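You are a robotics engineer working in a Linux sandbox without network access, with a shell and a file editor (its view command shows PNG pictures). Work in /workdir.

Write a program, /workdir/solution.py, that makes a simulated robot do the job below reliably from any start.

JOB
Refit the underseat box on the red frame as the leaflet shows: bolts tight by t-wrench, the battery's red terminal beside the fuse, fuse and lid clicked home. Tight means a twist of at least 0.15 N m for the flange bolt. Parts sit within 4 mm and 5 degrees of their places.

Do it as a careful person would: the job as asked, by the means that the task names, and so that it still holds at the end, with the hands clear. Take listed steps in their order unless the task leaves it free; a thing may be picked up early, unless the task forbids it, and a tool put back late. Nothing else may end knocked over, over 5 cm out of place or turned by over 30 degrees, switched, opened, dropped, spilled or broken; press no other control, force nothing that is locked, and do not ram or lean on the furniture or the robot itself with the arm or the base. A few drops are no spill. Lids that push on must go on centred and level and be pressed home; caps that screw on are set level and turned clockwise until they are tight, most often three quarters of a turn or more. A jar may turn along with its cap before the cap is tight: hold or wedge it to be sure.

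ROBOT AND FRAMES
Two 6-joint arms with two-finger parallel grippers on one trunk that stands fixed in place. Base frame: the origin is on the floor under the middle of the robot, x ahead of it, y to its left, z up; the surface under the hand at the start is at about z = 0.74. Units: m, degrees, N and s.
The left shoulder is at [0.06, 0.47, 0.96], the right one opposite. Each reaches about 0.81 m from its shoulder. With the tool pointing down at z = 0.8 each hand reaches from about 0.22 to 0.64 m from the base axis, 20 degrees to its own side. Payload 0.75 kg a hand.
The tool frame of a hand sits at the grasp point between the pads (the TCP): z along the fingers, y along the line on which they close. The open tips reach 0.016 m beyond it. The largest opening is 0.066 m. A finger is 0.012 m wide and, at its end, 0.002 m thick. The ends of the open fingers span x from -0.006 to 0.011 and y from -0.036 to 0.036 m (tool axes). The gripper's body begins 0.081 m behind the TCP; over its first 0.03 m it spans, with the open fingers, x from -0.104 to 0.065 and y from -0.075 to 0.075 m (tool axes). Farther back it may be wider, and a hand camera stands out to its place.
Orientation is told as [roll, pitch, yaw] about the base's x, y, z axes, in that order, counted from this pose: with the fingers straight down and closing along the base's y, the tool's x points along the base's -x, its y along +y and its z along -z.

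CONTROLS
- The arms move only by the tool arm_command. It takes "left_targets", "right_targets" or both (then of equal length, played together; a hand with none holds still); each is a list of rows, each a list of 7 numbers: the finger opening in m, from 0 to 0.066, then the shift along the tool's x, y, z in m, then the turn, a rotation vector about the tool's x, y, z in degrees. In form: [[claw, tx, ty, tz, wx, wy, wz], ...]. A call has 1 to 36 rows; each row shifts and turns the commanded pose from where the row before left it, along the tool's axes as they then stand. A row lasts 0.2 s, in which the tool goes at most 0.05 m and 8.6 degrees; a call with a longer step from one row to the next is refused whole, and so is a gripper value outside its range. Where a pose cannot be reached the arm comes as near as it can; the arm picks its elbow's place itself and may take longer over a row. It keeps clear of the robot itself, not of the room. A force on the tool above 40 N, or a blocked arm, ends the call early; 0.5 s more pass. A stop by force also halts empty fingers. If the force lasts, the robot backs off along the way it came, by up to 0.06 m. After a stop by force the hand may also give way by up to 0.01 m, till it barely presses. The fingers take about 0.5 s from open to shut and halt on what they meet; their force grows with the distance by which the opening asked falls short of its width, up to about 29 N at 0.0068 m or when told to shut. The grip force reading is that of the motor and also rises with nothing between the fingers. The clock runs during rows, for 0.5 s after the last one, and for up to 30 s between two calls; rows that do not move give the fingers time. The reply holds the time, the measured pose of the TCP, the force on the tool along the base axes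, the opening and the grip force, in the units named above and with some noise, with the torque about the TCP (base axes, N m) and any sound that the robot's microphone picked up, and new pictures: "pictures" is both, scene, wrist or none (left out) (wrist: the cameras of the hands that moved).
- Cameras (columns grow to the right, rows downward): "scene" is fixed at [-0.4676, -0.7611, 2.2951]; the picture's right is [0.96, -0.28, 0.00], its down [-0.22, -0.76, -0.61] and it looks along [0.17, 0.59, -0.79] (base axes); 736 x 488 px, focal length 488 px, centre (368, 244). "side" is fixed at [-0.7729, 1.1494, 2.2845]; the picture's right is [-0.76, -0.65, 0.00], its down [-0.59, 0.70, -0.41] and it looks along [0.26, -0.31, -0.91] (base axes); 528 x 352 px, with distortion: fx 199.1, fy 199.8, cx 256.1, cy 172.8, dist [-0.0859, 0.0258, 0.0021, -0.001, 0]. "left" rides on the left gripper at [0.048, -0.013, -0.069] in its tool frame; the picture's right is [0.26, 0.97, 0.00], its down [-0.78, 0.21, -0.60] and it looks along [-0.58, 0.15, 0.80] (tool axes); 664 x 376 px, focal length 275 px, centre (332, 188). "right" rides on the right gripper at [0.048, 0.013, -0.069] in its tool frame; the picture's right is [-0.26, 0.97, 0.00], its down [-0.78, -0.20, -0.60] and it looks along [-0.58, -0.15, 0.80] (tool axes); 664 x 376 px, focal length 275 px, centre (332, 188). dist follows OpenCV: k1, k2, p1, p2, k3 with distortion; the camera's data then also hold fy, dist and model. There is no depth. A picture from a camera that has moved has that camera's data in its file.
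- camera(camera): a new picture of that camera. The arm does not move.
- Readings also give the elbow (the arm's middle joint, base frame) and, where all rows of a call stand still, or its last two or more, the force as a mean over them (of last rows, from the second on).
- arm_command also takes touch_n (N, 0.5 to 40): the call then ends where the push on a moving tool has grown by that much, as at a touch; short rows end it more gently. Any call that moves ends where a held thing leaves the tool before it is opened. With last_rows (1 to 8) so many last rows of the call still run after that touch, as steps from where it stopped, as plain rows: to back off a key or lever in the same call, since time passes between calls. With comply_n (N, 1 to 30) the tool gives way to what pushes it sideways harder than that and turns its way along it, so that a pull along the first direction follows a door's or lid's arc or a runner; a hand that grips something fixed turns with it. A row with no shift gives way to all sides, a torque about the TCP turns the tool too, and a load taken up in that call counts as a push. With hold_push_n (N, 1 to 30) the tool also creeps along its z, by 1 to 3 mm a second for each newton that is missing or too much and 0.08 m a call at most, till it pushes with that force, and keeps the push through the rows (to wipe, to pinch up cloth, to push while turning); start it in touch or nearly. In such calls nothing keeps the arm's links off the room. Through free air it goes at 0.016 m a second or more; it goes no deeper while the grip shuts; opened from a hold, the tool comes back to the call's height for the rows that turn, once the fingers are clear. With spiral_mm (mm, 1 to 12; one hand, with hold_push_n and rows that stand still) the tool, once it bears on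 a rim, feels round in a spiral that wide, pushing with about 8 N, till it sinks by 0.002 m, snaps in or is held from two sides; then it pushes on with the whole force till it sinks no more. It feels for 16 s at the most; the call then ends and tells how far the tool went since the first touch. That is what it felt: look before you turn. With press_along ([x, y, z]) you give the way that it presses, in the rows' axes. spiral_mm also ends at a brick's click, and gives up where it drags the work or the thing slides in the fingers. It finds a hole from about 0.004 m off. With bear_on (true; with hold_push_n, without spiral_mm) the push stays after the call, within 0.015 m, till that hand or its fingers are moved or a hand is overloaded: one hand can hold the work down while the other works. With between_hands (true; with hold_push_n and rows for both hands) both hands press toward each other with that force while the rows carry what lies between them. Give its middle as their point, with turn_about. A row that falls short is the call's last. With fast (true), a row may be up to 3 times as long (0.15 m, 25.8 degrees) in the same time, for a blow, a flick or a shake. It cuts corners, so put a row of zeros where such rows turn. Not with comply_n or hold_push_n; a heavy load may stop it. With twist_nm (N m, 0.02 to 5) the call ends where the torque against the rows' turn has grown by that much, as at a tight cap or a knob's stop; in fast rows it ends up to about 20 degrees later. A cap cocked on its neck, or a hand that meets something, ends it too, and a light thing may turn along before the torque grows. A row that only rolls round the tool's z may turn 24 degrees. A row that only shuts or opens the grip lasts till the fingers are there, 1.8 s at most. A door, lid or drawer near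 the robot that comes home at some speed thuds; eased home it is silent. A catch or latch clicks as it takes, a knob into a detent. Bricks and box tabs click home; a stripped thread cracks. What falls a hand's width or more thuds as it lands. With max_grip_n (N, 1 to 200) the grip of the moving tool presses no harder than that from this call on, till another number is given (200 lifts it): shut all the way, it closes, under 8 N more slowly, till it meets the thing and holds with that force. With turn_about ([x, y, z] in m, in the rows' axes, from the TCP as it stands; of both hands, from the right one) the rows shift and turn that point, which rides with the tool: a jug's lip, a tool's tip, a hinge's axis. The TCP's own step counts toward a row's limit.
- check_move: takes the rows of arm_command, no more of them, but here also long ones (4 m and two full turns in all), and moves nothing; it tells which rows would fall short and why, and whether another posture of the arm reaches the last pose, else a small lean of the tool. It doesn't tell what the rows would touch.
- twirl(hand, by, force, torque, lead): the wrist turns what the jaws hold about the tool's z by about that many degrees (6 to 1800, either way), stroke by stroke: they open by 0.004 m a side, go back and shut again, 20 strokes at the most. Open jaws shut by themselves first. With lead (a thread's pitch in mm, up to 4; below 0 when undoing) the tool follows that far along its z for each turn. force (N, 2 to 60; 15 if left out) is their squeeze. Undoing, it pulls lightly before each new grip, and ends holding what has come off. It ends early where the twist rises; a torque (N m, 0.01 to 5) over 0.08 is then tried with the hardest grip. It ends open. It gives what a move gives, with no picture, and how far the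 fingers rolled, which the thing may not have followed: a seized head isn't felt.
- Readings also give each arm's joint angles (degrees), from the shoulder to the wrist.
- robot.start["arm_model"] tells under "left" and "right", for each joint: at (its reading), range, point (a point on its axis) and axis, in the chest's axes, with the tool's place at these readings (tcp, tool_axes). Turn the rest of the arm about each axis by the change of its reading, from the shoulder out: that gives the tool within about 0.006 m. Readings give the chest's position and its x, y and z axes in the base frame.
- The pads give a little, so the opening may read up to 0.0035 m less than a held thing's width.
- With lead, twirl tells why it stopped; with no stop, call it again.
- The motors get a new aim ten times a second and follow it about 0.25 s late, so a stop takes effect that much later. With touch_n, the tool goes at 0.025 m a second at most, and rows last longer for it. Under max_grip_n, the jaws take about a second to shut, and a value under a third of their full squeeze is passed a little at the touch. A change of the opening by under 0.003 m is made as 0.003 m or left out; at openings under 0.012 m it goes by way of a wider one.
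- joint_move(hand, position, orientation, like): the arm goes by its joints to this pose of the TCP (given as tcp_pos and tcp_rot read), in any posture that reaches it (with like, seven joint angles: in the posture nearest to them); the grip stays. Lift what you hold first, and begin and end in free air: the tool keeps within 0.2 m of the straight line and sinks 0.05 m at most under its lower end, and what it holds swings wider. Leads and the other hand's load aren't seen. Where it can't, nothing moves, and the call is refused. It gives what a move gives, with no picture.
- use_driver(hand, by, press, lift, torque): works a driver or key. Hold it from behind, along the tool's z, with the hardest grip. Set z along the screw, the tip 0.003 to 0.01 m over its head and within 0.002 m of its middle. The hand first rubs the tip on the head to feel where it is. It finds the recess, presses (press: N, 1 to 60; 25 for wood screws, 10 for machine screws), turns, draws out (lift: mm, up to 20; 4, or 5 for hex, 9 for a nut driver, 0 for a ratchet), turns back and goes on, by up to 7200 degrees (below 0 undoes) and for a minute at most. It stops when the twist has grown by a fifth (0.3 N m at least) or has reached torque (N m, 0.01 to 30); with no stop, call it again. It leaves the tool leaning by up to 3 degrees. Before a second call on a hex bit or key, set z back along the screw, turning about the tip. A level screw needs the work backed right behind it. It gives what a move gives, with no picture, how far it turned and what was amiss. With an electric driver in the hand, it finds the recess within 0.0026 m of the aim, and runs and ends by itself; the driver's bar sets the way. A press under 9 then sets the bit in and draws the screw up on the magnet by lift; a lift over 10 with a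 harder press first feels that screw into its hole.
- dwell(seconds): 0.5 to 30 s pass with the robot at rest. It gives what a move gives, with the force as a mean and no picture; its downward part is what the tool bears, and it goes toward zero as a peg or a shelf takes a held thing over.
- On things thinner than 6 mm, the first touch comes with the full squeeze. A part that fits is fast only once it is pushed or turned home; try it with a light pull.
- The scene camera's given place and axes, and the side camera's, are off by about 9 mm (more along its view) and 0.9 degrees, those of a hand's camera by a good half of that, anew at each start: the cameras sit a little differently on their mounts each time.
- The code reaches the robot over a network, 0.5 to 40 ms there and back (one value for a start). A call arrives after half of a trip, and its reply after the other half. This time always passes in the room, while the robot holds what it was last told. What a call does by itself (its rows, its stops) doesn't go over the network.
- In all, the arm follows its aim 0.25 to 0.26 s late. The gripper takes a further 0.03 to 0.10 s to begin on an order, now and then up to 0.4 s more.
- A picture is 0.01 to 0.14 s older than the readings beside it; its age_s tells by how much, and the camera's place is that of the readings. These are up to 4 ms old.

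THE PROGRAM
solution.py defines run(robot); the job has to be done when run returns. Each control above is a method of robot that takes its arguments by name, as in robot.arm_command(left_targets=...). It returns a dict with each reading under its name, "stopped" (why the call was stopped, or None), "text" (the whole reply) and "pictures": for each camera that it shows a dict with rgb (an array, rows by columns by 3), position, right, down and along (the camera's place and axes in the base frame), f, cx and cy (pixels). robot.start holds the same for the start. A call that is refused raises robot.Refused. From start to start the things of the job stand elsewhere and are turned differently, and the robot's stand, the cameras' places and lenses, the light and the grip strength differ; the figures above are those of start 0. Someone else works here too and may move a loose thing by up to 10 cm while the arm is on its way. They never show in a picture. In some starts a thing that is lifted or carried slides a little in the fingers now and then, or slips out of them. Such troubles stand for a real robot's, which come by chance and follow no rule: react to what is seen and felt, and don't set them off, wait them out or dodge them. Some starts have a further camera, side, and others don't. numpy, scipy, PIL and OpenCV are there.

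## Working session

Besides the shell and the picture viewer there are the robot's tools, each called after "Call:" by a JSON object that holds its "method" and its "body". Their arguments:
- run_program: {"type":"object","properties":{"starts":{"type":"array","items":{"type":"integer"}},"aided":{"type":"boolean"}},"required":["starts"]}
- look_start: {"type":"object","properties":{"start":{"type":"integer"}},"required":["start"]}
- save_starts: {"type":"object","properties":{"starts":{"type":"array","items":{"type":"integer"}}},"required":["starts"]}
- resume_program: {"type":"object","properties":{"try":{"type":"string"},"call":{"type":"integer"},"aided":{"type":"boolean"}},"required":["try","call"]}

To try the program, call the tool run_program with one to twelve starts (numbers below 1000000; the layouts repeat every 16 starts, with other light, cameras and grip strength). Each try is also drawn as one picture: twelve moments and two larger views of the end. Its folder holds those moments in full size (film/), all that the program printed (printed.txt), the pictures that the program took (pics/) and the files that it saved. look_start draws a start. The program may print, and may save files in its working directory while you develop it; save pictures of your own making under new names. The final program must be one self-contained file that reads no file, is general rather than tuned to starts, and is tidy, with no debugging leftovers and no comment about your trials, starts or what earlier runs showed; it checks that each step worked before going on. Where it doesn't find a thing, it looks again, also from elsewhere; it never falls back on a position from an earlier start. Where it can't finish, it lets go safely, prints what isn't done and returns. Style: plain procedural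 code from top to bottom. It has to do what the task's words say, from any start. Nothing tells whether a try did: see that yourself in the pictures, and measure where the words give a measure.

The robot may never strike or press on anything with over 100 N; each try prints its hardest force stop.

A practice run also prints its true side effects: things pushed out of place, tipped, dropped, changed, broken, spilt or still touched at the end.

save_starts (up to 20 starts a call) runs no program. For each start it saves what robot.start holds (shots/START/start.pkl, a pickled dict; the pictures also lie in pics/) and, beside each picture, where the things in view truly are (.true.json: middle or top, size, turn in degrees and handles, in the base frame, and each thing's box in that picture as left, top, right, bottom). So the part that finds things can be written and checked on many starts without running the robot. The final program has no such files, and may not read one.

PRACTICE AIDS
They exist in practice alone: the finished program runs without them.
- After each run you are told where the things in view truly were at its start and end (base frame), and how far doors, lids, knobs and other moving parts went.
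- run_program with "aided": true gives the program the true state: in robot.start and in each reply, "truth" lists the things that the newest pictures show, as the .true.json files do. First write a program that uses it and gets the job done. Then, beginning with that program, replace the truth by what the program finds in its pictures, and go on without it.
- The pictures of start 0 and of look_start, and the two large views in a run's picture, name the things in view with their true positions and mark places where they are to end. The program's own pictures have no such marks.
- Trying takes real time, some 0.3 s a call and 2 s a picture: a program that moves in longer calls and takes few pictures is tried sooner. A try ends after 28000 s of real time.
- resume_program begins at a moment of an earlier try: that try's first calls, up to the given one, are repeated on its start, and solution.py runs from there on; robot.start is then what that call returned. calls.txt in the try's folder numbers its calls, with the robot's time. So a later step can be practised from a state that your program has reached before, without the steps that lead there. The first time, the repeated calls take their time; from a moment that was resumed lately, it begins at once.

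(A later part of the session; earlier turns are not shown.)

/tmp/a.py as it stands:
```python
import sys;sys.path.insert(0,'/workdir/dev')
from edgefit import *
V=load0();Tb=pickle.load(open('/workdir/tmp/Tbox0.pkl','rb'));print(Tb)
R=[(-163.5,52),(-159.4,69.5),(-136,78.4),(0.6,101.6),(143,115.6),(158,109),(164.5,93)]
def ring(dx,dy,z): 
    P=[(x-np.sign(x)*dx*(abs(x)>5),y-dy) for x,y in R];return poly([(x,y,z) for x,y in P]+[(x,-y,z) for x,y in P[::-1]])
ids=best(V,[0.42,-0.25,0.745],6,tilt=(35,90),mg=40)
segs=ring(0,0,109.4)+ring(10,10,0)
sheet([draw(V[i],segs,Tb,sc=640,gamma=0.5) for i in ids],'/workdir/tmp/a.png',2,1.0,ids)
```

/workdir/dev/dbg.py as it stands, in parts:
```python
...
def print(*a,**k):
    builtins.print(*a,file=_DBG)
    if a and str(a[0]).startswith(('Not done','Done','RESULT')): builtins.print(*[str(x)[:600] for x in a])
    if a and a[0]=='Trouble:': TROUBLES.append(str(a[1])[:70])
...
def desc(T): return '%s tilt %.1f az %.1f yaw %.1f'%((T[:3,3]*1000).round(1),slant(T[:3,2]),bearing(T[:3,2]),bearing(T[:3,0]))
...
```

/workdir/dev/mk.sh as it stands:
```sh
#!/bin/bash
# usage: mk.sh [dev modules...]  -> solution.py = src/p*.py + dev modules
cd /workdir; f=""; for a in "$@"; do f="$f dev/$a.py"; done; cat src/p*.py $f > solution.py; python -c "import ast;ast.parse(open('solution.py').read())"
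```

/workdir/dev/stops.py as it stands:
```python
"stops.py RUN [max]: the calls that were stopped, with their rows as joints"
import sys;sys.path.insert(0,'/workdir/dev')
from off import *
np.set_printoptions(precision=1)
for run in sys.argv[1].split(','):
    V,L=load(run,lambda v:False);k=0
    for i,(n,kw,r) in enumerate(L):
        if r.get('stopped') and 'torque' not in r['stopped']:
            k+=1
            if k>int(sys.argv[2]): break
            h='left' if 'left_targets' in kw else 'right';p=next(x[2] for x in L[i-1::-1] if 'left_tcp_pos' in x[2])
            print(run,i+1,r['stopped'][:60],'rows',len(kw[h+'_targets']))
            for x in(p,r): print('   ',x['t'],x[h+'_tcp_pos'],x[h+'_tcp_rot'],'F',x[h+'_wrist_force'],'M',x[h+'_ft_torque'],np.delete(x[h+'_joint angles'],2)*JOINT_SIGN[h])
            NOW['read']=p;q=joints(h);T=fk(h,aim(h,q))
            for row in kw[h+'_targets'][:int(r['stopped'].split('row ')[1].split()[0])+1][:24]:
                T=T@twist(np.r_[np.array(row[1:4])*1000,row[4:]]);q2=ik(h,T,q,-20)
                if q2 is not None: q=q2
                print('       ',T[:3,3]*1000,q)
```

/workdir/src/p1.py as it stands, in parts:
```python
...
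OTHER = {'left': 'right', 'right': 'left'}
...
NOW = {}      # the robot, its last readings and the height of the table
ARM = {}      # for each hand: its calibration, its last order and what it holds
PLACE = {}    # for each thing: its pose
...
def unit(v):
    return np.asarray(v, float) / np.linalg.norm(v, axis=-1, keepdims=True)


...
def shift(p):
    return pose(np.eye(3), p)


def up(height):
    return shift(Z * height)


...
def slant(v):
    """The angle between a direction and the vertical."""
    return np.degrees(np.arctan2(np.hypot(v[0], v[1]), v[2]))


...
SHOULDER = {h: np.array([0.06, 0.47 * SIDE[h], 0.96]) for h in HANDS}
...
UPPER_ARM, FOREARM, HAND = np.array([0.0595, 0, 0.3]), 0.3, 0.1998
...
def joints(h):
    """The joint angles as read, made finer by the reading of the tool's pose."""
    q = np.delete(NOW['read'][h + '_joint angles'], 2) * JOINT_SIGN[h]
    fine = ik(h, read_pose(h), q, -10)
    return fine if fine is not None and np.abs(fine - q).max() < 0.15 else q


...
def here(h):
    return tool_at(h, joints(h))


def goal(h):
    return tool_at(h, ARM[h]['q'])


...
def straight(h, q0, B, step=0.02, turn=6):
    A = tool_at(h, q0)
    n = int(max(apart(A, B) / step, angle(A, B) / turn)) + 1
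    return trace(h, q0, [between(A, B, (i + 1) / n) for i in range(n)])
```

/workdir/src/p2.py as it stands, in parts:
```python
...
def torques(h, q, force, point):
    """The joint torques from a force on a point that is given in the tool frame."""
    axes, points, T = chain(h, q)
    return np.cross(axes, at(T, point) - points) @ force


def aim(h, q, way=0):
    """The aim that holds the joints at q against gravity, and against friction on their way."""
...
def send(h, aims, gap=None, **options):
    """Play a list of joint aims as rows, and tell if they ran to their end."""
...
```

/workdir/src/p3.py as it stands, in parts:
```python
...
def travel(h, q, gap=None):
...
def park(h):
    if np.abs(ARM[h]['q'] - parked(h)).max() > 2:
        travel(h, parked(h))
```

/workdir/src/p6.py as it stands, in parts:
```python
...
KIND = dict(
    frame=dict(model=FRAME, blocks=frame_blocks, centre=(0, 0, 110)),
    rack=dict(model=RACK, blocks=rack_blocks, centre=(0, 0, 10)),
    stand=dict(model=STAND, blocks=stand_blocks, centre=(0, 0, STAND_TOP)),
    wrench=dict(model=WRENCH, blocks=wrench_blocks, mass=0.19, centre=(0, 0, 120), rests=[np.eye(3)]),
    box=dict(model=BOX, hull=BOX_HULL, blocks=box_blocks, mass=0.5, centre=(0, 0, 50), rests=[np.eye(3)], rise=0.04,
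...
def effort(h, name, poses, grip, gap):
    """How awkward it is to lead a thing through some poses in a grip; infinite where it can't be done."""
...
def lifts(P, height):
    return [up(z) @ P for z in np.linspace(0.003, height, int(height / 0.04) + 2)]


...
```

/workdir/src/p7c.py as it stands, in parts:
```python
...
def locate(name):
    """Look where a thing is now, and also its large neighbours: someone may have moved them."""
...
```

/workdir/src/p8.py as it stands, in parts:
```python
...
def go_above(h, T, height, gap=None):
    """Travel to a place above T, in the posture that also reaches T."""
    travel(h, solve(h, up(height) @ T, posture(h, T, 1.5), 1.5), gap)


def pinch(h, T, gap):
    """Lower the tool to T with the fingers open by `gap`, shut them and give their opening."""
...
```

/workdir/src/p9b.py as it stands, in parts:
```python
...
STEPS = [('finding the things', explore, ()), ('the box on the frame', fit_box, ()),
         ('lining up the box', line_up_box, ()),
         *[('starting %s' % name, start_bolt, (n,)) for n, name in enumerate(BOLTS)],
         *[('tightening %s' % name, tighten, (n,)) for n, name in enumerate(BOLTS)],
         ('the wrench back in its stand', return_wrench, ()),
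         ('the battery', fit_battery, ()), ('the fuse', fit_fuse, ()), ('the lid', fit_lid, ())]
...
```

Call:
{"method": "resume_program", "body": {"try": "052_start7", "call": 143, "aided": true}}

```text
start 7: the program ran to its end; ended at 480 s after 58 calls; force stops 3, the hardest at 40 N; side effects: seat tub is still touched; picture: runs/057_start7/film.png
truly, at the start (base frame, m): underseat box middle [0.606, -0.415, 0.795], turned -7.0 degrees; slim battery middle [0.605, 0.231, 0.787], turned -91.0 degrees; flange bolt middle [0.369, 0.386, 0.755], turned 167.0 degrees; flange bolt middle [0.322, 0.339, 0.747], turned 51.0 degrees; flange bolt middle [0.431, 0.241, 0.747], turned 139.0 degrees; flange bolt middle [0.523, 0.297, 0.747], turned 129.0 degrees; fuse block middle [0.424, 0.314, 0.753], turned 0.0 degrees; battery lid middle [0.617, 0.357, 0.749], turned -1.0 degrees; short t-wrench middle [0.395, 0.44, 0.83], turned 0.0 degrees
truly, at the end (base frame, m): underseat box middle [0.607, -0.419, 1.041], turned -6.0 degrees; slim battery middle [0.605, 0.231, 0.787], turned -91.0 degrees; flange bolt middle [0.369, 0.386, 0.755], turned 167.0 degrees; flange bolt middle [0.431, 0.241, 0.747], turned 139.0 degrees; flange bolt middle [0.523, 0.297, 0.747], turned 129.0 degrees; fuse block middle [0.424, 0.314, 0.753], turned 0.0 degrees; battery lid middle [0.617, 0.357, 0.749], turned -1.0 degrees; short t-wrench middle [0.395, 0.44, 0.83], turned 0.0 degrees; coolant bottle middle [0.382, -0.757, 1.059], turned 176.0 degrees; lid middle [0.382, -0.757, 1.163], turned 176.0 degrees; lid middle [0.243, -0.761, 1.121], turned 177.0 degrees; spray can middle [0.243, -0.761, 1.037], turned 177.0 degrees
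Not done: ex
RESULT t 479.8 cpu 7 calls 58 pics 4 troubles []
```

```bash
cd /workdir; d=$(ls -d runs/* | tail -1); grep -v settle $d/debug.txt | cut -c1-170 | head -70
```

```text
resumed /workdir/runs/052_start7/ck_01.pkl
== step 1 ex call 144 t 345.0 cpu 0 pics 0 08:13:23
   see box [ 605.8 -416.4  738.7] tilt 0.2 az -62.5 yaw -7.0 0.54 | none
   pre box right [ 610.5 -518.3  835.8] tilt 175.3 az 79.1 yaw 167.4 [0.3 1.  0. ] 0.55 | none
   hold box [  0.1  -9.9 -13.5] tilt 7.4 az 92.0 yaw -0.2 0.55 0.0038 tilt 8 | none
taken t 368.3 q [-7.34 46.29 53.22] G 12.14 q-aim [-0.03  1.76  1.31] ext [0.7 3.6 3.1] F [-10.0, 2.5, -8.7] None
down t 372.1 q [-7.33 46.23 53.36] G 12.13 q-aim [0.01 1.73 1.03] ext [0. 4. 1.] F [9.9, -1.2, -5.2] None
speed 0.4 True t 377.0 q [-7.39 38.37 52.62] G 11.81 q-aim [-0.06  3.4   0.72] ext [-0.   8.   2.5] F [17.4, -2.3, -8.6] None
   dwell t 378.1 q [-7.39 38.37 52.53] G 11.81 q-aim [-0.06  3.39  0.63] ext [-0.3  7.4  2.3] F [16.1, -2.6, -8.0] None
   dwell t 379.1 q [-7.37 38.29 52.56] G 11.81 q-aim [-0.04  3.32  0.66] ext [0.4 6.9 2.1] F [15.4, -1.3, -7.3] None
down t 382.8 q [-7.33 46.47 53.54] G 12.14 q-aim [0.   1.97 1.22] ext [0.1 4.4 2.9] F [-5.4, 0.9, -9.0] None
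speed 0.8 True t 385.8 q [-7.34 38.29 53.38] G 11.80 q-aim [-0.    3.07  1.29] ext [-0.6  7.5  2.2] F [17.5, -3.4, -7.8] None
   dwell t 386.8 q [-7.34 38.29 53.33] G 11.80 q-aim [-0.    3.07  1.24] ext [-0.3  7.1  2. ] F [16.6, -2.8, -7.3] None
   dwell t 387.8 q [-7.32 38.13 53.52] G 11.79 q-aim [0.01 2.91 1.43] ext [-0.1  7.   2. ] F [16.5, -2.4, -7.2] None
down t 391.5 q [-7.29 46.36 53.45] G 12.14 q-aim [0.04 1.86 1.12] ext [-0.1  3.4  1.8] F [0.2, -0.2, -6.1] None
   [165 arm_command] stopped in row 6 (right hand): the force on the tool passed its limit at 40 N (the readings are from after the stop); the commanded pose is now the m
speed 1.2 False t 393.9 q [-7.33 45.85 53.52] G 12.12 q-aim [-0.01  1.86  0.74] ext [-0.5  3.   2.9] F [-11.9, 0.7, -8.0] None
down t 397.7 q [-7.31 46.72 52.52] G 12.17 q-aim [0.03 2.22 0.2 ] ext [0.  4.3 1.4] F [8.3, -1.0, -6.1] None
   [168 arm_command] stopped in row 6 (right hand): the force on the tool passed its limit at 40 N (the readings are from after the stop); the commanded pose is now the m
speed 1.8 False t 400.1 q [-7.32 46.01 51.78] G 12.16 q-aim [-0.04  1.83  0.63] ext [0.3 3.5 3.2] F [-12.4, 2.1, -9.1] None
down t 411.6 q [-7.31 37.35 53.35] G 11.73 q-aim [0.02 1.81 1.1 ] ext [-0.2  3.6  2.2] F [-1.7, -0.2, -7.4] None
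speed 1 True t 414.1 q [-7.31 29.02 53.1 ] G 11.09 q-aim [0.   2.83 1.3 ] ext [-0.2  7.   2.5] F [13.3, -2.1, -6.7] None
   dwell t 415.1 q [-7.31 28.94 53.17] G 11.09 q-aim [0.01 2.75 1.38] ext [0.4 5.8 1.7] F [14.1, -1.0, -3.9] None
   dwell t 416.1 q [-7.36 28.9  53.13] G 11.08 q-aim [-0.05  2.72  1.33] ext [0.2 6.8 2.3] F [14.8, -1.6, -5.5] None
down t 419.9 q [-7.3 37.  53.6] G 11.70 q-aim [0.04 1.46 1.35] ext [-0.1  2.7  3. ] F [-12.9, 1.5, -10.0] None
speed 1.6 True t 421.8 q [-7.35 28.78 53.4 ] G 11.07 q-aim [-0.05  2.95  1.36] ext [-0.2  7.5  3.7] F [6.8, -1.2, -11.4] None
   dwell t 422.8 q [-7.34 28.7  53.45] G 11.06 q-aim [-0.04  2.87  1.4 ] ext [0.4 7.  3.2] F [8.3, -0.3, -9.6] None
   dwell t 423.9 q [-7.36 28.7  53.33] G 11.06 q-aim [-0.06  2.87  1.29] ext [0.1 6.6 2.9] F [8.6, -1.0, -8.5] None
down t 427.6 q [-7.3 37.1 53.5] G 11.71 q-aim [0.04 1.56 1.25] ext [0.4 3.9 0.8] F [12.1, -0.8, -2.7] None
speed 2.4 True t 429.1 q [-7.4 29.6 53.3] G 11.15 q-aim [-0.1   2.87  1.36] ext [-0.3  7.   3. ] F [9.0, -1.7, -9.1] None
   dwell t 430.1 q [-7.37 29.54 53.33] G 11.14 q-aim [-0.07  2.81  1.39] ext [0.2 7.2 3.1] F [9.8, -0.8, -9.2] None
   dwell t 431.2 q [-7.35 29.47 53.34] G 11.14 q-aim [-0.05  2.74  1.39] ext [-0.2  6.6  2.8] F [9.5, -1.7, -8.1] None
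down t 434.9 q [-7.37 37.14 52.81] G 11.72 q-aim [-0.03  1.6   0.56] ext [-0.   2.2  2.7] F [-12.3, 1.5, -8.9] None
   [184 arm_command] stopped in row 4 (right hand): the force on the tool passed its limit at 40 N (the readings are from after the stop); the commanded pose is now the m
speed 3.2 False t 437.1 q [-7.43 35.96 52.8 ] G 11.63 q-aim [-0.02  1.79  0.91] ext [0.3 3.3 0.9] F [8.6, -0.5, -2.8] None
down t 440.8 q [-7.38 45.8  38.31] G 12.15 q-aim [-0.04  2.3  -0.01] ext [0.2 3.6 2.1] F [-2.1, 0.6, -7.2] None
speed 0.2 True t 447.6 q [-7.38 40.11 37.29] G 11.78 q-aim [0.   3.36 0.46] ext [0.1 7.6 3.9] F [4.7, -0.4, -12.1] None
   dwell t 448.6 q [-7.37 40.01 37.38] G 11.77 q-aim [0.01 3.26 0.54] ext [-0.5  6.7  3.3] F [4.4, -1.5, -10.4] None
   dwell t 449.6 q [-7.35 40.01 37.29] G 11.77 q-aim [0.03 3.26 0.46] ext [-0.3  6.4  3.2] F [4.3, -1.1, -10.0] None
down t 453.4 q [-7.3 45.5 39.3] G 12.14 q-aim [0.04 2.   0.99] ext [0.2 3.9 2.4] F [-3.9, 0.9, -8.5] None
speed 0.4 True t 458.3 q [-7.42 37.76 37.98] G 11.60 q-aim [-0.12  3.51  0.16] ext [0.5 6.8 3.1] F [9.0, -0.2, -8.3] None
   dwell t 459.3 q [-7.42 37.77 37.86] G 11.60 q-aim [-0.12  3.53  0.04] ext [-0.1  6.7  3. ] F [9.0, -1.3, -8.1] None
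   dwell t 460.3 q [-7.39 37.77 37.81] G 11.60 q-aim [-0.09  3.52 -0.01] ext [-0.2  6.7  2.9] F [10.2, -1.8, -7.3] None
down t 464.1 q [-7.4 41.  38.8] G 11.84 q-aim [-0.06  2.46  0.51] ext [0.2 4.4 2.6] F [-2.5, 0.7, -9.3] None
speed 0.4 True t 469.1 q [-7.57 33.57 36.55] G 11.17 q-aim [-0.17  3.76 -0.75] ext [0. 7. 3.] F [11.4, -1.5, -6.6] None
   dwell t 470.1 q [-7.6 33.6 36.4] G 11.17 q-aim [-0.2   3.79 -0.9 ] ext [-0.   6.5  3.4] F [3.6, -0.5, -10.7] None
   dwell t 471.1 q [-7.56 33.53 36.37] G 11.16 q-aim [-0.16  3.72 -0.93] ext [0.  6.3 3.3] F [3.5, -0.4, -10.4] None
down t 474.9 q [-7.45 40.68 37.89] G 11.82 q-aim [-0.11  2.14 -0.4 ] ext [-0.3  2.9  2.7] F [-14.5, 1.4, -12.2] None
speed 0.8 True t 477.8 q [-7.59 33.18 35.6 ] G 11.11 q-aim [-0.14  3.68 -0.8 ] ext [-0.6  6.3  1.9] F [21.4, -4.1, 1.7] None
   dwell t 478.8 q [-7.6 33.1 35.7] G 11.11 q-aim [-0.15  3.6  -0.69] ext [0.2 6.5 2. ] F [21.5, -2.4, 1.1] None
   dwell t 479.8 q [-7.6 33.  35.7] G 11.10 q-aim [-0.15  3.5  -0.69] ext [0.1 5.9 1.8] F [20.4, -2.5, 1.7] None
== step -1 end call 201 t 479.8 cpu 7 pics 4 08:14:30
Not done: ex
RESULT t 479.8 cpu 7 calls 58 pics 4 troubles []
```

```bash
cd /workdir; cp -r src tmp/bak/src_0815; cat dev/sub.py; grep -n "== step 1 " -A22 runs/052_start5/debug.txt | cut -c1-200;  grep -n "== step 1 " -A22 runs/052_start8/debug.txt | cut -c1-200; python dev/stops.py 052_start5,052_start8 1
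```

```text
def sub(f,a,b):
    f='/workdir/'+f;s=open(f).read();assert s.count(a)==1,(f,a,s.count(a));open(f,'w').write(s.replace(a,b))
14:== step 1 the box on the frame call 104 t 230.4 cpu 75 pics 48 07:30:23
15-   ring [ 0.6  0.6 -0.8] 0.34
16-   ring [-0.5 -0.4 -0.3] 0.28
17-   see box [ 512.9 -381.8  738.6] tilt 0.1 az -46.0 yaw -93.8 0.54 | none
18-   pre box right [ 411.8 -393.   836. ] tilt 149.6 az 73.1 yaw -96.9 [1.4 0.4 0.1] 0.42 | none
19-   settle False 4 [-0.5 -0.6 -0.4] [ 0.2  0.5 -0.1]
20-   settle True 2 [ 0.9 -0.3  0.1] [-0.2 -0.3 -0.3]
21-   hold box [ 0.8 -7.3 -8. ] tilt 6.3 az 132.5 yaw 3.8 0.34 0.0032 tilt 7 | none
22-   [135 arm_command] stopped in row 16 (right hand): the arm was blocked; the commanded pose is now the measured one
23- ['traced', 'fit_box', 'fetch', 'go_above', 'travel', 'follow', 'send']
24-Trouble: the right arm was stopped in row 16 (right hand): the arm was blocked; the commanded pose is now the measured one
25-   put down box [ 403.6 -334.   740. ] tilt 0.0 az 0.0 yaw 0.0
26-Trouble: there is no free way for the right arm
27-   put down box [ 403.6 -334.   740. ] tilt 0.0 az 0.0 yaw 0.0
28-Trouble: there is no free way for the right arm
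29-   put down box [ 403.6 -334.   740. ] tilt 0.0 az 0.0 yaw 0.0
30-Trouble: there is no free way for the right arm
31-   put down box [ 403.6 -334.   740. ] tilt 0.0 az 0.0 yaw 0.0
32-Trouble: there is no free way for the right arm
33-== step -1 end call 140 t 307.1 cpu 96 pics 58 07:31:35
34-   put down box [ 403.6 -334.   740. ] tilt 0.0 az 0.0 yaw 0.0
35- ['traced', 'recover', 'put_down', 'go_above', 'travel']
36-Trouble: there is no free way for the right arm
17:== step 1 the box on the frame call 109 t 236.6 cpu 80 pics 50 07:30:20
18-   ring [ 0.5  0.7 -0.1] 0.3
19-   ring [-0.9  0.2 -0.7] 0.32
20-   see box [ 501.3 -384.5  738.7] tilt 0.3 az -22.2 yaw -77.3 0.53 | none
21-   pre box right [ 406.9 -417.7  836.5] tilt 175.7 az 8.8 yaw -82.9 [-0.9  0.  -0. ] 0.47 | none
22-   settle True 4 [-0.5  0.2 -0.2] [ 0.1 -0.6 -0.1]
23-   settle True 0 [0.  0.5 0.3] [-0.  -0.2 -0. ]
24-   hold box [  2.6  -7.6 -10.5] tilt 5.2 az 106.2 yaw 2.2 0.48 0.0032 tilt 6 | none
25-   hold box [ 3.1 -5.3 -7.8] tilt 4.4 az 124.3 yaw 1.1 0.5 0.004 tilt 5 | none
26-   [141 arm_command] stopped in row 5 (right hand): the force on the tool passed its limit at 40 N (the readings are from after the stop); the commanded pose is now the measured one
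27- ['traced', 'fit_box', 'line', 'follow', 'send']
28-Trouble: the right arm was stopped in row 5 (right hand): the force on the tool passed its limit at 40 N (the readings are from after the stop); the commanded pose is now the measured one
29-   put down box [ 489.1 -316.1  740. ] tilt 0.0 az 0.0 yaw 0.0
30-Trouble: there is no free way for the right arm
31-   put down box [ 489.1 -316.1  740. ] tilt 0.0 az 0.0 yaw 0.0
32-Trouble: there is no free way for the right arm
33-   put down box [ 533.4 -316.1  740. ] tilt 0.0 az 0.0 yaw 0.0
34-Trouble: there is no free way for the right arm
35-   put down box [ 533.4 -316.1  740. ] tilt 0.0 az 0.0 yaw 0.0
36-Trouble: there is no free way for the right arm
37-== step -1 end call 146 t 318.0 cpu 105 pics 61 07:31:37
38-   put down box [ 533.4 -316.1  740. ] tilt 0.0 az 0.0 yaw 0.0
39- ['traced', 'recover', 'put_down', 'go_above', 'travel']
052_start5 135 stopped in row 16 (right hand): the arm was blocked; the com rows 23
    292.8 [0.4202, -0.3963, 0.8785] [-6.8, -31.8, 82.5] F [5.9, -0.8, -8.5] M [-0.06, 0.54, 0.15] [  -4.7    8.2  124.    44.3   47.7 -116. ]
    296.6 [0.5474, -0.3058, 1.0046] [-8.2, -29.9, 72.6] F [15.1, 1.5, -5.2] M [0.24, 0.2, -0.27] [ 10.3  16.6  83.8  25.3  59.7 -69.2]
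        [ 429.9 -395.3  906.6] [  -4.6    5.1  122.    43.5   49.4 -115.4]
        [ 429.  -398.9  916.5] [  -5.3    3.8  121.4   42.5   51.  -114.2]
        [ 431.2 -396.3  951.3] [  -5.3    0.6  118.    40.3   56.3 -109.9]
        [ 429.2 -395.1  985.8] [  -5.2   -2.5  114.5   38.    61.6 -105.4]
        [ 423.3 -395.2 1019.7] [  -5.2   -5.6  111.1   35.8   66.9 -101. ]
        [ 423.3 -395.2 1019.7] [  -5.2   -5.6  111.1   35.8   66.9 -101. ]
        [ 442.2 -377.8 1014.7] [ -1.7  -1.7 107.3  34.8  65.5 -97.5]
        [ 457.8 -359.1 1017.2] [  1.5   1.  103.5  33.8  64.6 -93.9]
        [ 472.2 -338.3 1019.3] [  4.8   3.6  99.7  32.8  63.7 -90.4]
        [ 485.2 -315.6 1021. ] [  8.    6.3  96.   31.9  62.7 -86.9]
        [ 496.6 -291.  1022.4] [ 11.3   8.9  92.2  30.9  61.8 -83.4]
        [ 506.1 -264.7 1023.5] [ 14.5  11.6  88.5  29.9  60.9 -79.9]
        [ 513.7 -236.8 1024.3] [ 17.8  14.3  84.7  28.9  59.9 -76.3]
        [ 519.1 -207.6 1024.8] [ 21.   16.9  81.   28.   59.  -72.8]
        [ 522.1 -177.2 1025. ] [ 24.3  19.6  77.2  27.   58.  -69.4]
        [ 522.7 -145.9 1024.9] [ 27.5  22.2  73.5  26.   57.1 -65.9]
        [ 520.6 -113.8 1024.5] [ 30.8  24.8  69.7  25.1  56.1 -62.4]
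052_start8 141 stopped in row 5 (right hand): the force on the tool passed  rows 17
    300.8 [0.3362, 0.0098, 1.0001] [-11.8, -4.6, 84.2] F [7.6, 16.0, -0.5] M [-0.26, 0.83, -0.03] [ 63.5  36.1  48.6  -9.5  86.9 -20.5]
    302.4 [0.3327, 0.0054, 0.9608] [-10.8, -2.8, 84.1] F [-7.1, -13.9, -9.3] M [0.15, 0.32, 0.07] [ 63.5  36.2  55.8  -9.2  81.7 -19.6]
        [ 339.9    8.  1023.2] [ 63.4  32.7  50.6 -10.5  84.3 -20. ]
        [ 338.     9.6 1015.7] [ 63.7  32.4  52.7 -10.6  82.3 -19.6]
        [ 338.    10.2 1008.2] [ 63.8  32.1  54.6 -10.8  80.4 -19.2]
        [ 337.9   10.7 1000.7] [ 63.8  31.9  56.5 -11.   78.6 -18.8]
        [337.9  11.2 993.1] [ 63.9  31.8  58.2 -11.2  76.8 -18.3]
        [337.8  11.7 985.6] [ 64.   31.7  59.8 -11.4  75.  -17.9]
```

```bash
cd /workdir; cat > dev/e34.py <<'E'
def ex():
    name='battery';h='left'
    def rep(tag):
        r=NOW['read'];q=joints(h);ext=torques(h,q,np.array(r[h+'_wrist_force']),-HAND*Z)
        print(tag,'t',r['t'],'q',q[:3].round(2),'q-aim',(q-ARM[h]['aim'])[:3].round(2),'ext',ext[:3].round(1),'F',r[h+'_wrist_force'],r['stopped'],'z',(here(h)[:3,3]*1000).round(1))
    q0=np.array([-30,48,26,0,75,0.])
    for speed in (0.5,1,2,4):
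        travel(h,q0);rep('out')
        d=np.array([0,-0.5,1,0,-0.5,0]);way=np.sign(d)
        if speed==0.5:
            for k in range(1,14):
                if not send(h,[aim(h,q0+d*(2*k-j*0.5),way) for j in (3,2,1,0)],pictures='none'): break
                rep('in %d'%k)
        else:
            ok=send(h,[aim(h,q0+d*k,way) for k in np.arange(0,25,speed)],pictures='none');rep('speed %s %s'%(speed,ok))
        ARM[h]['q']=joints(h)
    locate(name)
    P=PLACE[name]
    cost,how=min(((effort(h,name,lifts(P,0.04),g,0.06),g) for g in KIND[name]['grips'] if slant((P@g['tool'])[:3,2])>150),key=lambda o:o[0])
    T=P@how['tool'];print(desc(T))
    park(OTHER[h]);go_above(h,T,0.04,0.066);pinch(h,T,0.06);rep('taken')
    by=unit((SHOULDER[h]-T[:3,3])*[1,1,0])
    T=up(0.001)@goal(h)
    for k in range(1,14):
        qs=straight(h,ARM[h]['q'],shift(by*0.01*k)@T,0.002);way=np.sign(qs[-1]-ARM[h]['q']);ARM[h]['q']=qs[-1]
        if not send(h,[aim(h,q,0.85*way) for q in qs],pictures='none'): break
        rep('drag %d'%k)
    raise KeyboardInterrupt
STEPS[1]=('ex',ex,())
def recover(): pass
E
dev/mk.sh dbg stop e34
```

```text
(no output)
```

Call:
{"method": "resume_program", "body": {"try": "052_start2", "call": 100, "aided": true}}

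```text
start 2: the program ran to its end; ended at 356 s after 73 calls; force stops 0; side effects: none; picture: runs/058_start2/film.png
truly, at the start (base frame, m): underseat box middle [0.626, -0.512, 0.795], turned 30.0 degrees; slim battery middle [0.647, 0.164, 0.787], turned -49.0 degrees; flange bolt middle [0.389, 0.214, 0.746], turned -146.0 degrees; flange bolt middle [0.359, 0.253, 0.747], turned 128.0 degrees; flange bolt middle [0.475, 0.179, 0.747], turned -126.0 degrees; flange bolt middle [0.387, 0.081, 0.747], turned -46.0 degrees; fuse block middle [0.352, 0.134, 0.748], turned -7.0 degrees; battery lid middle [0.574, 0.292, 0.749], turned -92.0 degrees; short t-wrench middle [0.445, 0.39, 0.83], turned 0.0 degrees
truly, at the end (base frame, m): underseat box middle [0.626, -0.512, 0.795], turned 30.0 degrees; slim battery middle [0.647, 0.164, 0.787], turned -49.0 degrees; flange bolt middle [0.389, 0.214, 0.746], turned -146.0 degrees; flange bolt middle [0.475, 0.179, 0.747], turned -126.0 degrees; flange bolt middle [0.387, 0.081, 0.747], turned -46.0 degrees; fuse block middle [0.352, 0.134, 0.748], turned -7.0 degrees; battery lid middle [0.574, 0.292, 0.749], turned -92.0 degrees; short t-wrench middle [0.445, 0.39, 0.83], turned 0.0 degrees; leaflet middle [0.821, 0.039, 0.873], turned -90.0 degrees; lid middle [0.293, -0.811, 1.121], turned 177.0 degrees; spray can middle [0.293, -0.811, 1.037], turned 177.0 degrees; motor oil bottle middle [0.144, -0.805, 1.059], turned -180.0 degrees; lid middle [0.144, -0.805, 1.163], turned -180.0 degrees; coolant bottle middle [0.432, -0.807, 1.059], turned 176.0 degrees; lid middle [0.432, -0.807, 1.163], turned 176.0 degrees
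Not done: ex
RESULT t 355.7 cpu 2 calls 73 pics 6 troubles ['a place is out of reach of the left arm', 'a place is out of reach of the left arm', 'a place is out of reach of the left arm']
```

```bash
cd /workdir; d=$(ls -d runs/* | tail -1); grep -v settle $d/debug.txt | cut -c1-190 | head -70
```

```text
resumed /workdir/runs/052_start2/ck_01.pkl
== step 1 ex call 101 t 221.6 cpu 1 pics 0 08:18:18
out t 226.6 q [-29.99  48.16  25.38] q-aim [0.01 1.36 0.12] ext [ 0.8  0.2 -0. ] F [3.3, -0.2, 1.0] None z [ 630.   146.8 1028.8]
in 1 t 227.9 q [-30.    46.96  28.41] q-aim [0.   2.16 0.57] ext [-0.2  3.6  0.6] F [23.1, -13.7, 5.0] None z [ 628.   146.8 1024.5]
in 2 t 229.2 q [-30.   46.2  29.9] q-aim [0.   2.39 0.06] ext [0.3 3.1 0.2] F [23.8, -13.1, 6.1] None z [ 626.8  147.3 1024.2]
in 3 t 230.5 q [-30.01  45.48  31.44] q-aim [-0.01  2.66 -0.4 ] ext [0.1 3.1 0. ] F [24.0, -13.7, 6.3] None z [ 625.8  147.8 1023.2]
in 4 t 231.8 q [-30.    44.21  33.84] q-aim [ 0.    2.38 -0.  ] ext [-0.3  3.1 -0.1] F [23.5, -14.1, 6.1] None z [ 623.7  149.3 1023.1]
in 5 t 233.2 q [-29.99  43.03  36.19] q-aim [0.01 2.19 0.35] ext [ 0.   3.2 -0.2] F [23.6, -13.6, 5.8] None z [ 621.9  150.4 1022.4]
in 6 t 234.6 q [-30.   41.9  38.4] q-aim [0.   2.05 0.56] ext [-0.7  3.1 -0.4] F [22.2, -14.4, 5.8] None z [ 619.2  151.6 1021.5]
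in 7 t 235.9 q [-29.98  40.95  40.29] q-aim [0.02 2.09 0.46] ext [ 0.3  3.2 -0.4] F [23.3, -12.8, 5.5] None z [ 617.6  152.8 1020.8]
in 8 t 237.2 q [-30.   39.8  42.4] q-aim [0.   1.92 0.56] ext [-0.1  3.1 -0.5] F [21.7, -12.8, 5.2] None z [ 615.   154.  1020.8]
in 9 t 238.5 q [-29.99  38.93  44.42] q-aim [0.01 2.04 0.59] ext [-0.4  3.  -0.7] F [21.2, -13.0, 5.1] None z [ 612.7  155.6 1018.1]
in 10 t 239.8 q [-29.98  37.72  46.77] q-aim [0.02 1.81 0.94] ext [ 0.   3.2 -0.6] F [21.2, -12.2, 4.5] None z [ 609.8  157.3 1017.2]
in 11 t 241.2 q [-30.   36.9  48.5] q-aim [0.   1.98 0.67] ext [-0.5  3.1 -0.7] F [20.0, -12.7, 4.3] None z [ 607.3  158.5 1015.6]
in 12 t 242.5 q [-30.02  35.97  50.24] q-aim [-0.02  2.03  0.4 ] ext [-0.2  3.5 -0.5] F [19.4, -11.6, 3.1] None z [ 605.1  159.6 1015.4]
in 13 t 243.8 q [-29.99  35.07  52.25] q-aim [0.01 2.12 0.42] ext [ 0.1  2.9 -1. ] F [20.1, -11.4, 4.4] None z [ 602.7  161.3 1013. ]
out t 245.3 q [-30.   47.8  26.2] q-aim [0.   1.07 0.78] ext [-0.  -0.4  0.4] F [-12.5, 7.2, -5.6] None z [ 629.1  145.9 1028.2]
speed 1 True t 250.8 q [-29.99  35.9   50.51] q-aim [0.01 1.96 0.68] ext [-0.3  3.1 -0.8] F [20.0, -12.2, 4.3] None z [ 605.   159.8 1014.6]
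out t 252.4 q [-30.   47.1  27.3] q-aim [0.   0.51 1.66] ext [ 0.  -0.6  0.5] F [-14.8, 8.6, -6.5] None z [ 628.6  146.6 1029.7]
speed 2 True t 255.5 q [-30.01  35.96  50.54] q-aim [-0.01  2.03  0.71] ext [-0.5  3.3 -0.7] F [19.6, -12.4, 3.7] None z [ 606.   159.8 1014.2]
out t 257.1 q [-29.98  47.56  27.31] q-aim [0.02 0.87 1.67] ext [ 0.2  1.3 -0.1] F [14.4, -7.8, 4.7] None z [ 629.7  146.  1024.9]
speed 4 True t 259.0 q [-30.   36.2  49.9] q-aim [0.   2.26 0.07] ext [ 0.2  2.8 -0.8] F [19.3, -10.8, 4.2] None z [ 605.9  159.3 1015. ]
   see battery [648.5 164.2 740.2] tilt 0.1 az 131.7 yaw -48.8 0.51 | TRUE off [ 1.4  0.3 -3.5] yaw -49 tilt 0
   see lid [575.7 292.3 740.6] tilt 0.0 az 72.0 yaw -91.6 0.47 | TRUE off [1.7 0.4 0.6] yaw -92 tilt 0
[642.7 159.4 819.9] tilt 155.0 az 40.9 yaw 41.2
 ['traced', 'ex', 'go_above', 'travel']
Trouble: a place is out of reach of the left arm
out t 272.6 q [-30.   47.7  27. ] q-aim [0.   0.99 1.42] ext [0.4 1.  0.6] F [-1.6, 1.7, -2.7] None z [ 629.8  146.3 1024.9]
in 1 t 274.0 q [-29.97  47.06  28.12] q-aim [0.03 2.26 0.28] ext [0.2 3.5 0.6] F [23.1, -13.0, 5.0] None z [ 628.3  146.1 1025.4]
in 2 t 275.3 q [-30.   46.4  29.4] q-aim [ 0.    2.59 -0.44] ext [0.  3.  0.2] F [23.7, -13.6, 6.3] None z [ 627.3  146.6 1025.2]
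in 3 t 276.6 q [-30.    44.87  32.4 ] q-aim [0.   2.05 0.56] ext [0.  3.5 0.3] F [23.3, -13.4, 5.2] None z [ 625.1  147.7 1024.7]
in 4 t 277.9 q [-30.   44.1  33.9] q-aim [0.   2.27 0.06] ext [0.1 3.6 0.1] F [24.5, -14.0, 5.6] None z [ 623.6  148.7 1024.2]
in 5 t 279.2 q [-30.02  42.93  36.33] q-aim [-0.02  2.08  0.49] ext [-0.4  3.6 -0.1] F [24.7, -15.1, 5.9] None z [ 621.8  149.6 1023. ]
in 6 t 280.5 q [-30.    42.01  38.13] q-aim [0.   2.16 0.29] ext [-0.6  3.7 -0.1] F [23.4, -14.8, 5.1] None z [ 620.1  150.8 1022.4]
in 7 t 281.9 q [-30.02  40.82  40.51] q-aim [-0.02  1.95  0.67] ext [-0.2  3.  -0.5] F [22.3, -13.4, 5.8] None z [ 617.4  152.  1021.3]
in 8 t 283.2 q [-30.01  40.11  41.82] q-aim [-0.01  2.24 -0.02] ext [ 0.1  3.  -0.6] F [22.7, -12.9, 5.7] None z [ 616.1  152.9 1021.3]
in 9 t 284.5 q [-30.   39.2  43.7] q-aim [ 0.    2.31 -0.13] ext [-0.   3.  -0.6] F [21.7, -12.6, 5.2] None z [ 613.8  154.4 1019.8]
in 10 t 285.8 q [-30.01  37.65  46.64] q-aim [-0.01  1.75  0.81] ext [-0.3  3.4 -0.6] F [21.7, -13.1, 4.7] None z [ 610.   156.5 1019. ]
in 11 t 287.1 q [-30.01  36.91  48.29] q-aim [-0.01  1.99  0.46] ext [ 0.1  3.4 -0.6] F [20.7, -11.8, 4.0] None z [ 607.8  157.7 1017.1]
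in 12 t 288.4 q [-30.02  35.89  50.36] q-aim [-0.02  1.95  0.53] ext [ 0.1  2.9 -0.8] F [19.1, -10.9, 4.1] None z [ 605.2  159.1 1015.8]
in 13 t 289.8 q [-30.02  34.97  52.02] q-aim [-0.02  2.02  0.19] ext [ 0.1  3.1 -0.9] F [20.4, -11.6, 4.3] None z [ 602.5  160.7 1015.5]
out t 291.3 q [-30.   46.6  27.7] q-aim [0.   0.11 1.98] ext [ 0.  -1.   0.3] F [-15.7, 9.1, -6.2] None z [ 627.9  146.2 1033.1]
speed 1 True t 296.8 q [-30.   36.2  49.9] q-aim [0.   2.26 0.07] ext [ 0.4  3.8 -0.5] F [21.5, -11.6, 3.4] None z [ 605.5  159.2 1014.9]
out t 298.3 q [-30.   47.   27.4] q-aim [0.   0.43 1.74] ext [ 0.2 -1.2  0.1] F [-14.3, 8.6, -5.1] None z [ 628.2  146.  1030.3]
speed 2 True t 301.4 q [-30.    36.33  49.79] q-aim [-0.    2.4  -0.05] ext [ 0.1  3.  -0.7] F [19.5, -11.0, 3.9] None z [ 606.3  159.1 1014.4]
out t 303.0 q [-30.02  48.5   24.49] q-aim [-0.02  1.63 -0.58] ext [ 0.1 -0.8 -0. ] F [-8.0, 4.9, -2.7] None z [ 629.8  145.6 1030.2]
speed 4 True t 304.9 q [-30.02  36.16  50.18] q-aim [-0.02  2.23  0.34] ext [ 0.3  3.7 -0.5] F [20.5, -11.1, 3.0] None z [ 606.2  159.4 1014.1]
   see battery [648.4 164.5 739.9] tilt 0.2 az 139.8 yaw -48.7 0.5 | TRUE off [ 1.3  0.6 -3.7] yaw -49 tilt 0
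   see lid [576.1 292.6 740.5] tilt 0.2 az 60.1 yaw -91.6 0.49 | TRUE off [2.1 0.7 0.5] yaw -92 tilt 0
[642.5 159.7 819.6] tilt 155.0 az 40.8 yaw 41.4
 ['traced', 'ex', 'go_above', 'travel']
Trouble: a place is out of reach of the left arm
out t 316.9 q [-30.   48.1  25.4] q-aim [0.   1.31 0.14] ext [0.1 0.3 0.1] F [1.6, -0.7, 0.3] None z [ 629.1  145.1 1029.5]
in 1 t 318.2 q [-30.03  47.29  27.82] q-aim [-0.03  2.49 -0.03] ext [-0.4  3.1  0.4] F [22.3, -13.8, 5.7] None z [ 628.6  145.5 1024.7]
in 2 t 319.5 q [-30.   45.9  30.6] q-aim [0.   2.09 0.76] ext [-0.   3.7  0.4] F [24.2, -14.0, 5.2] None z [ 626.8  146.9 1023.9]
in 3 t 320.8 q [-30.02  44.58  33.17] q-aim [-0.02  1.76  1.33] ext [-0.1  3.5  0.2] F [23.7, -14.0, 5.4] None z [ 624.8  147.8 1023.5]
in 4 t 322.1 q [-30.   43.6  35.1] q-aim [0.   1.77 1.26] ext [-0.2  3.2 -0.1] F [22.9, -13.7, 5.6] None z [ 623.2  149.  1023. ]
in 5 t 323.5 q [-29.97  43.09  36.18] q-aim [0.03 2.25 0.34] ext [-0.2  3.4 -0.1] F [23.3, -13.9, 5.5] None z [ 622.3  149.4 1022.2]
in 6 t 324.8 q [-29.99  41.79  38.72] q-aim [0.01 1.94 0.88] ext [ 0.4  3.2 -0.3] F [23.6, -12.8, 5.6] None z [ 619.9  150.6 1021.6]
in 7 t 326.1 q [-30.    40.79  40.71] q-aim [0.   1.93 0.87] ext [ 0.1  3.2 -0.4] F [22.4, -12.8, 5.2] None z [ 617.4  151.9 1020.5]
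in 8 t 327.4 q [-30.   39.6  43. ] q-aim [0.   1.72 1.16] ext [-0.3  3.2 -0.4] F [21.2, -12.8, 4.7] None z [ 614.8  153.8 1019.8]
in 9 t 328.7 q [-30.02  38.88  44.62] q-aim [-0.02  1.99  0.78] ext [-0.2  3.6 -0.4] F [21.8, -13.1, 4.2] None z [ 613.   154.5 1018. ]
in 10 t 330.0 q [-30.   37.7  46.8] q-aim [0.   1.79 0.97] ext [-0.1  3.3 -0.5] F [20.4, -12.1, 4.1] None z [ 609.9  156.3 1017.6]
in 11 t 331.4 q [-29.98  36.74  48.62] q-aim [0.02 1.82 0.78] ext [-0.2  2.8 -1. ] F [20.9, -12.4, 5.2] None z [ 607.6  157.8 1017.1]
in 12 t 332.7 q [-30.01  35.81  50.59] q-aim [-0.01  1.88  0.76] ext [ 0.1  3.5 -0.5] F [19.6, -11.2, 3.1] None z [ 605.   159.2 1015.3]
in 13 t 334.0 q [-30.01  34.79  52.69] q-aim [-0.01  1.84  0.86] ext [ 0.3  3.2 -0.8] F [19.8, -10.8, 3.7] None z [ 602.   160.9 1013.6]
out t 335.5 q [-30.01  46.97  27.83] q-aim [-0.01  0.4   2.08] ext [ 0.5 -0.   0.1] F [-2.4, 2.5, -1.4] None z [ 628.9  146.9 1028.3]
speed 1 True t 341.0 q [-30.    35.85  50.66] q-aim [0.   1.91 0.83] ext [-0.2  3.  -0.8] F [19.4, -11.6, 4.0] None z [ 605.7  160.1 1014.6]
out t 342.6 q [-30.   47.5  26.5] q-aim [0.   0.83 1.02] ext [-0.1 -0.1 -0.6] F [9.2, -5.6, 5.0] None z [ 629.1  145.9 1030.1]
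speed 2 True t 345.7 q [-30.    35.84  50.69] q-aim [-0.    1.91  0.86] ext [-0.2  2.8 -0.8] F [18.8, -11.3, 4.1] None z [ 605.4  159.6 1014.5]
```

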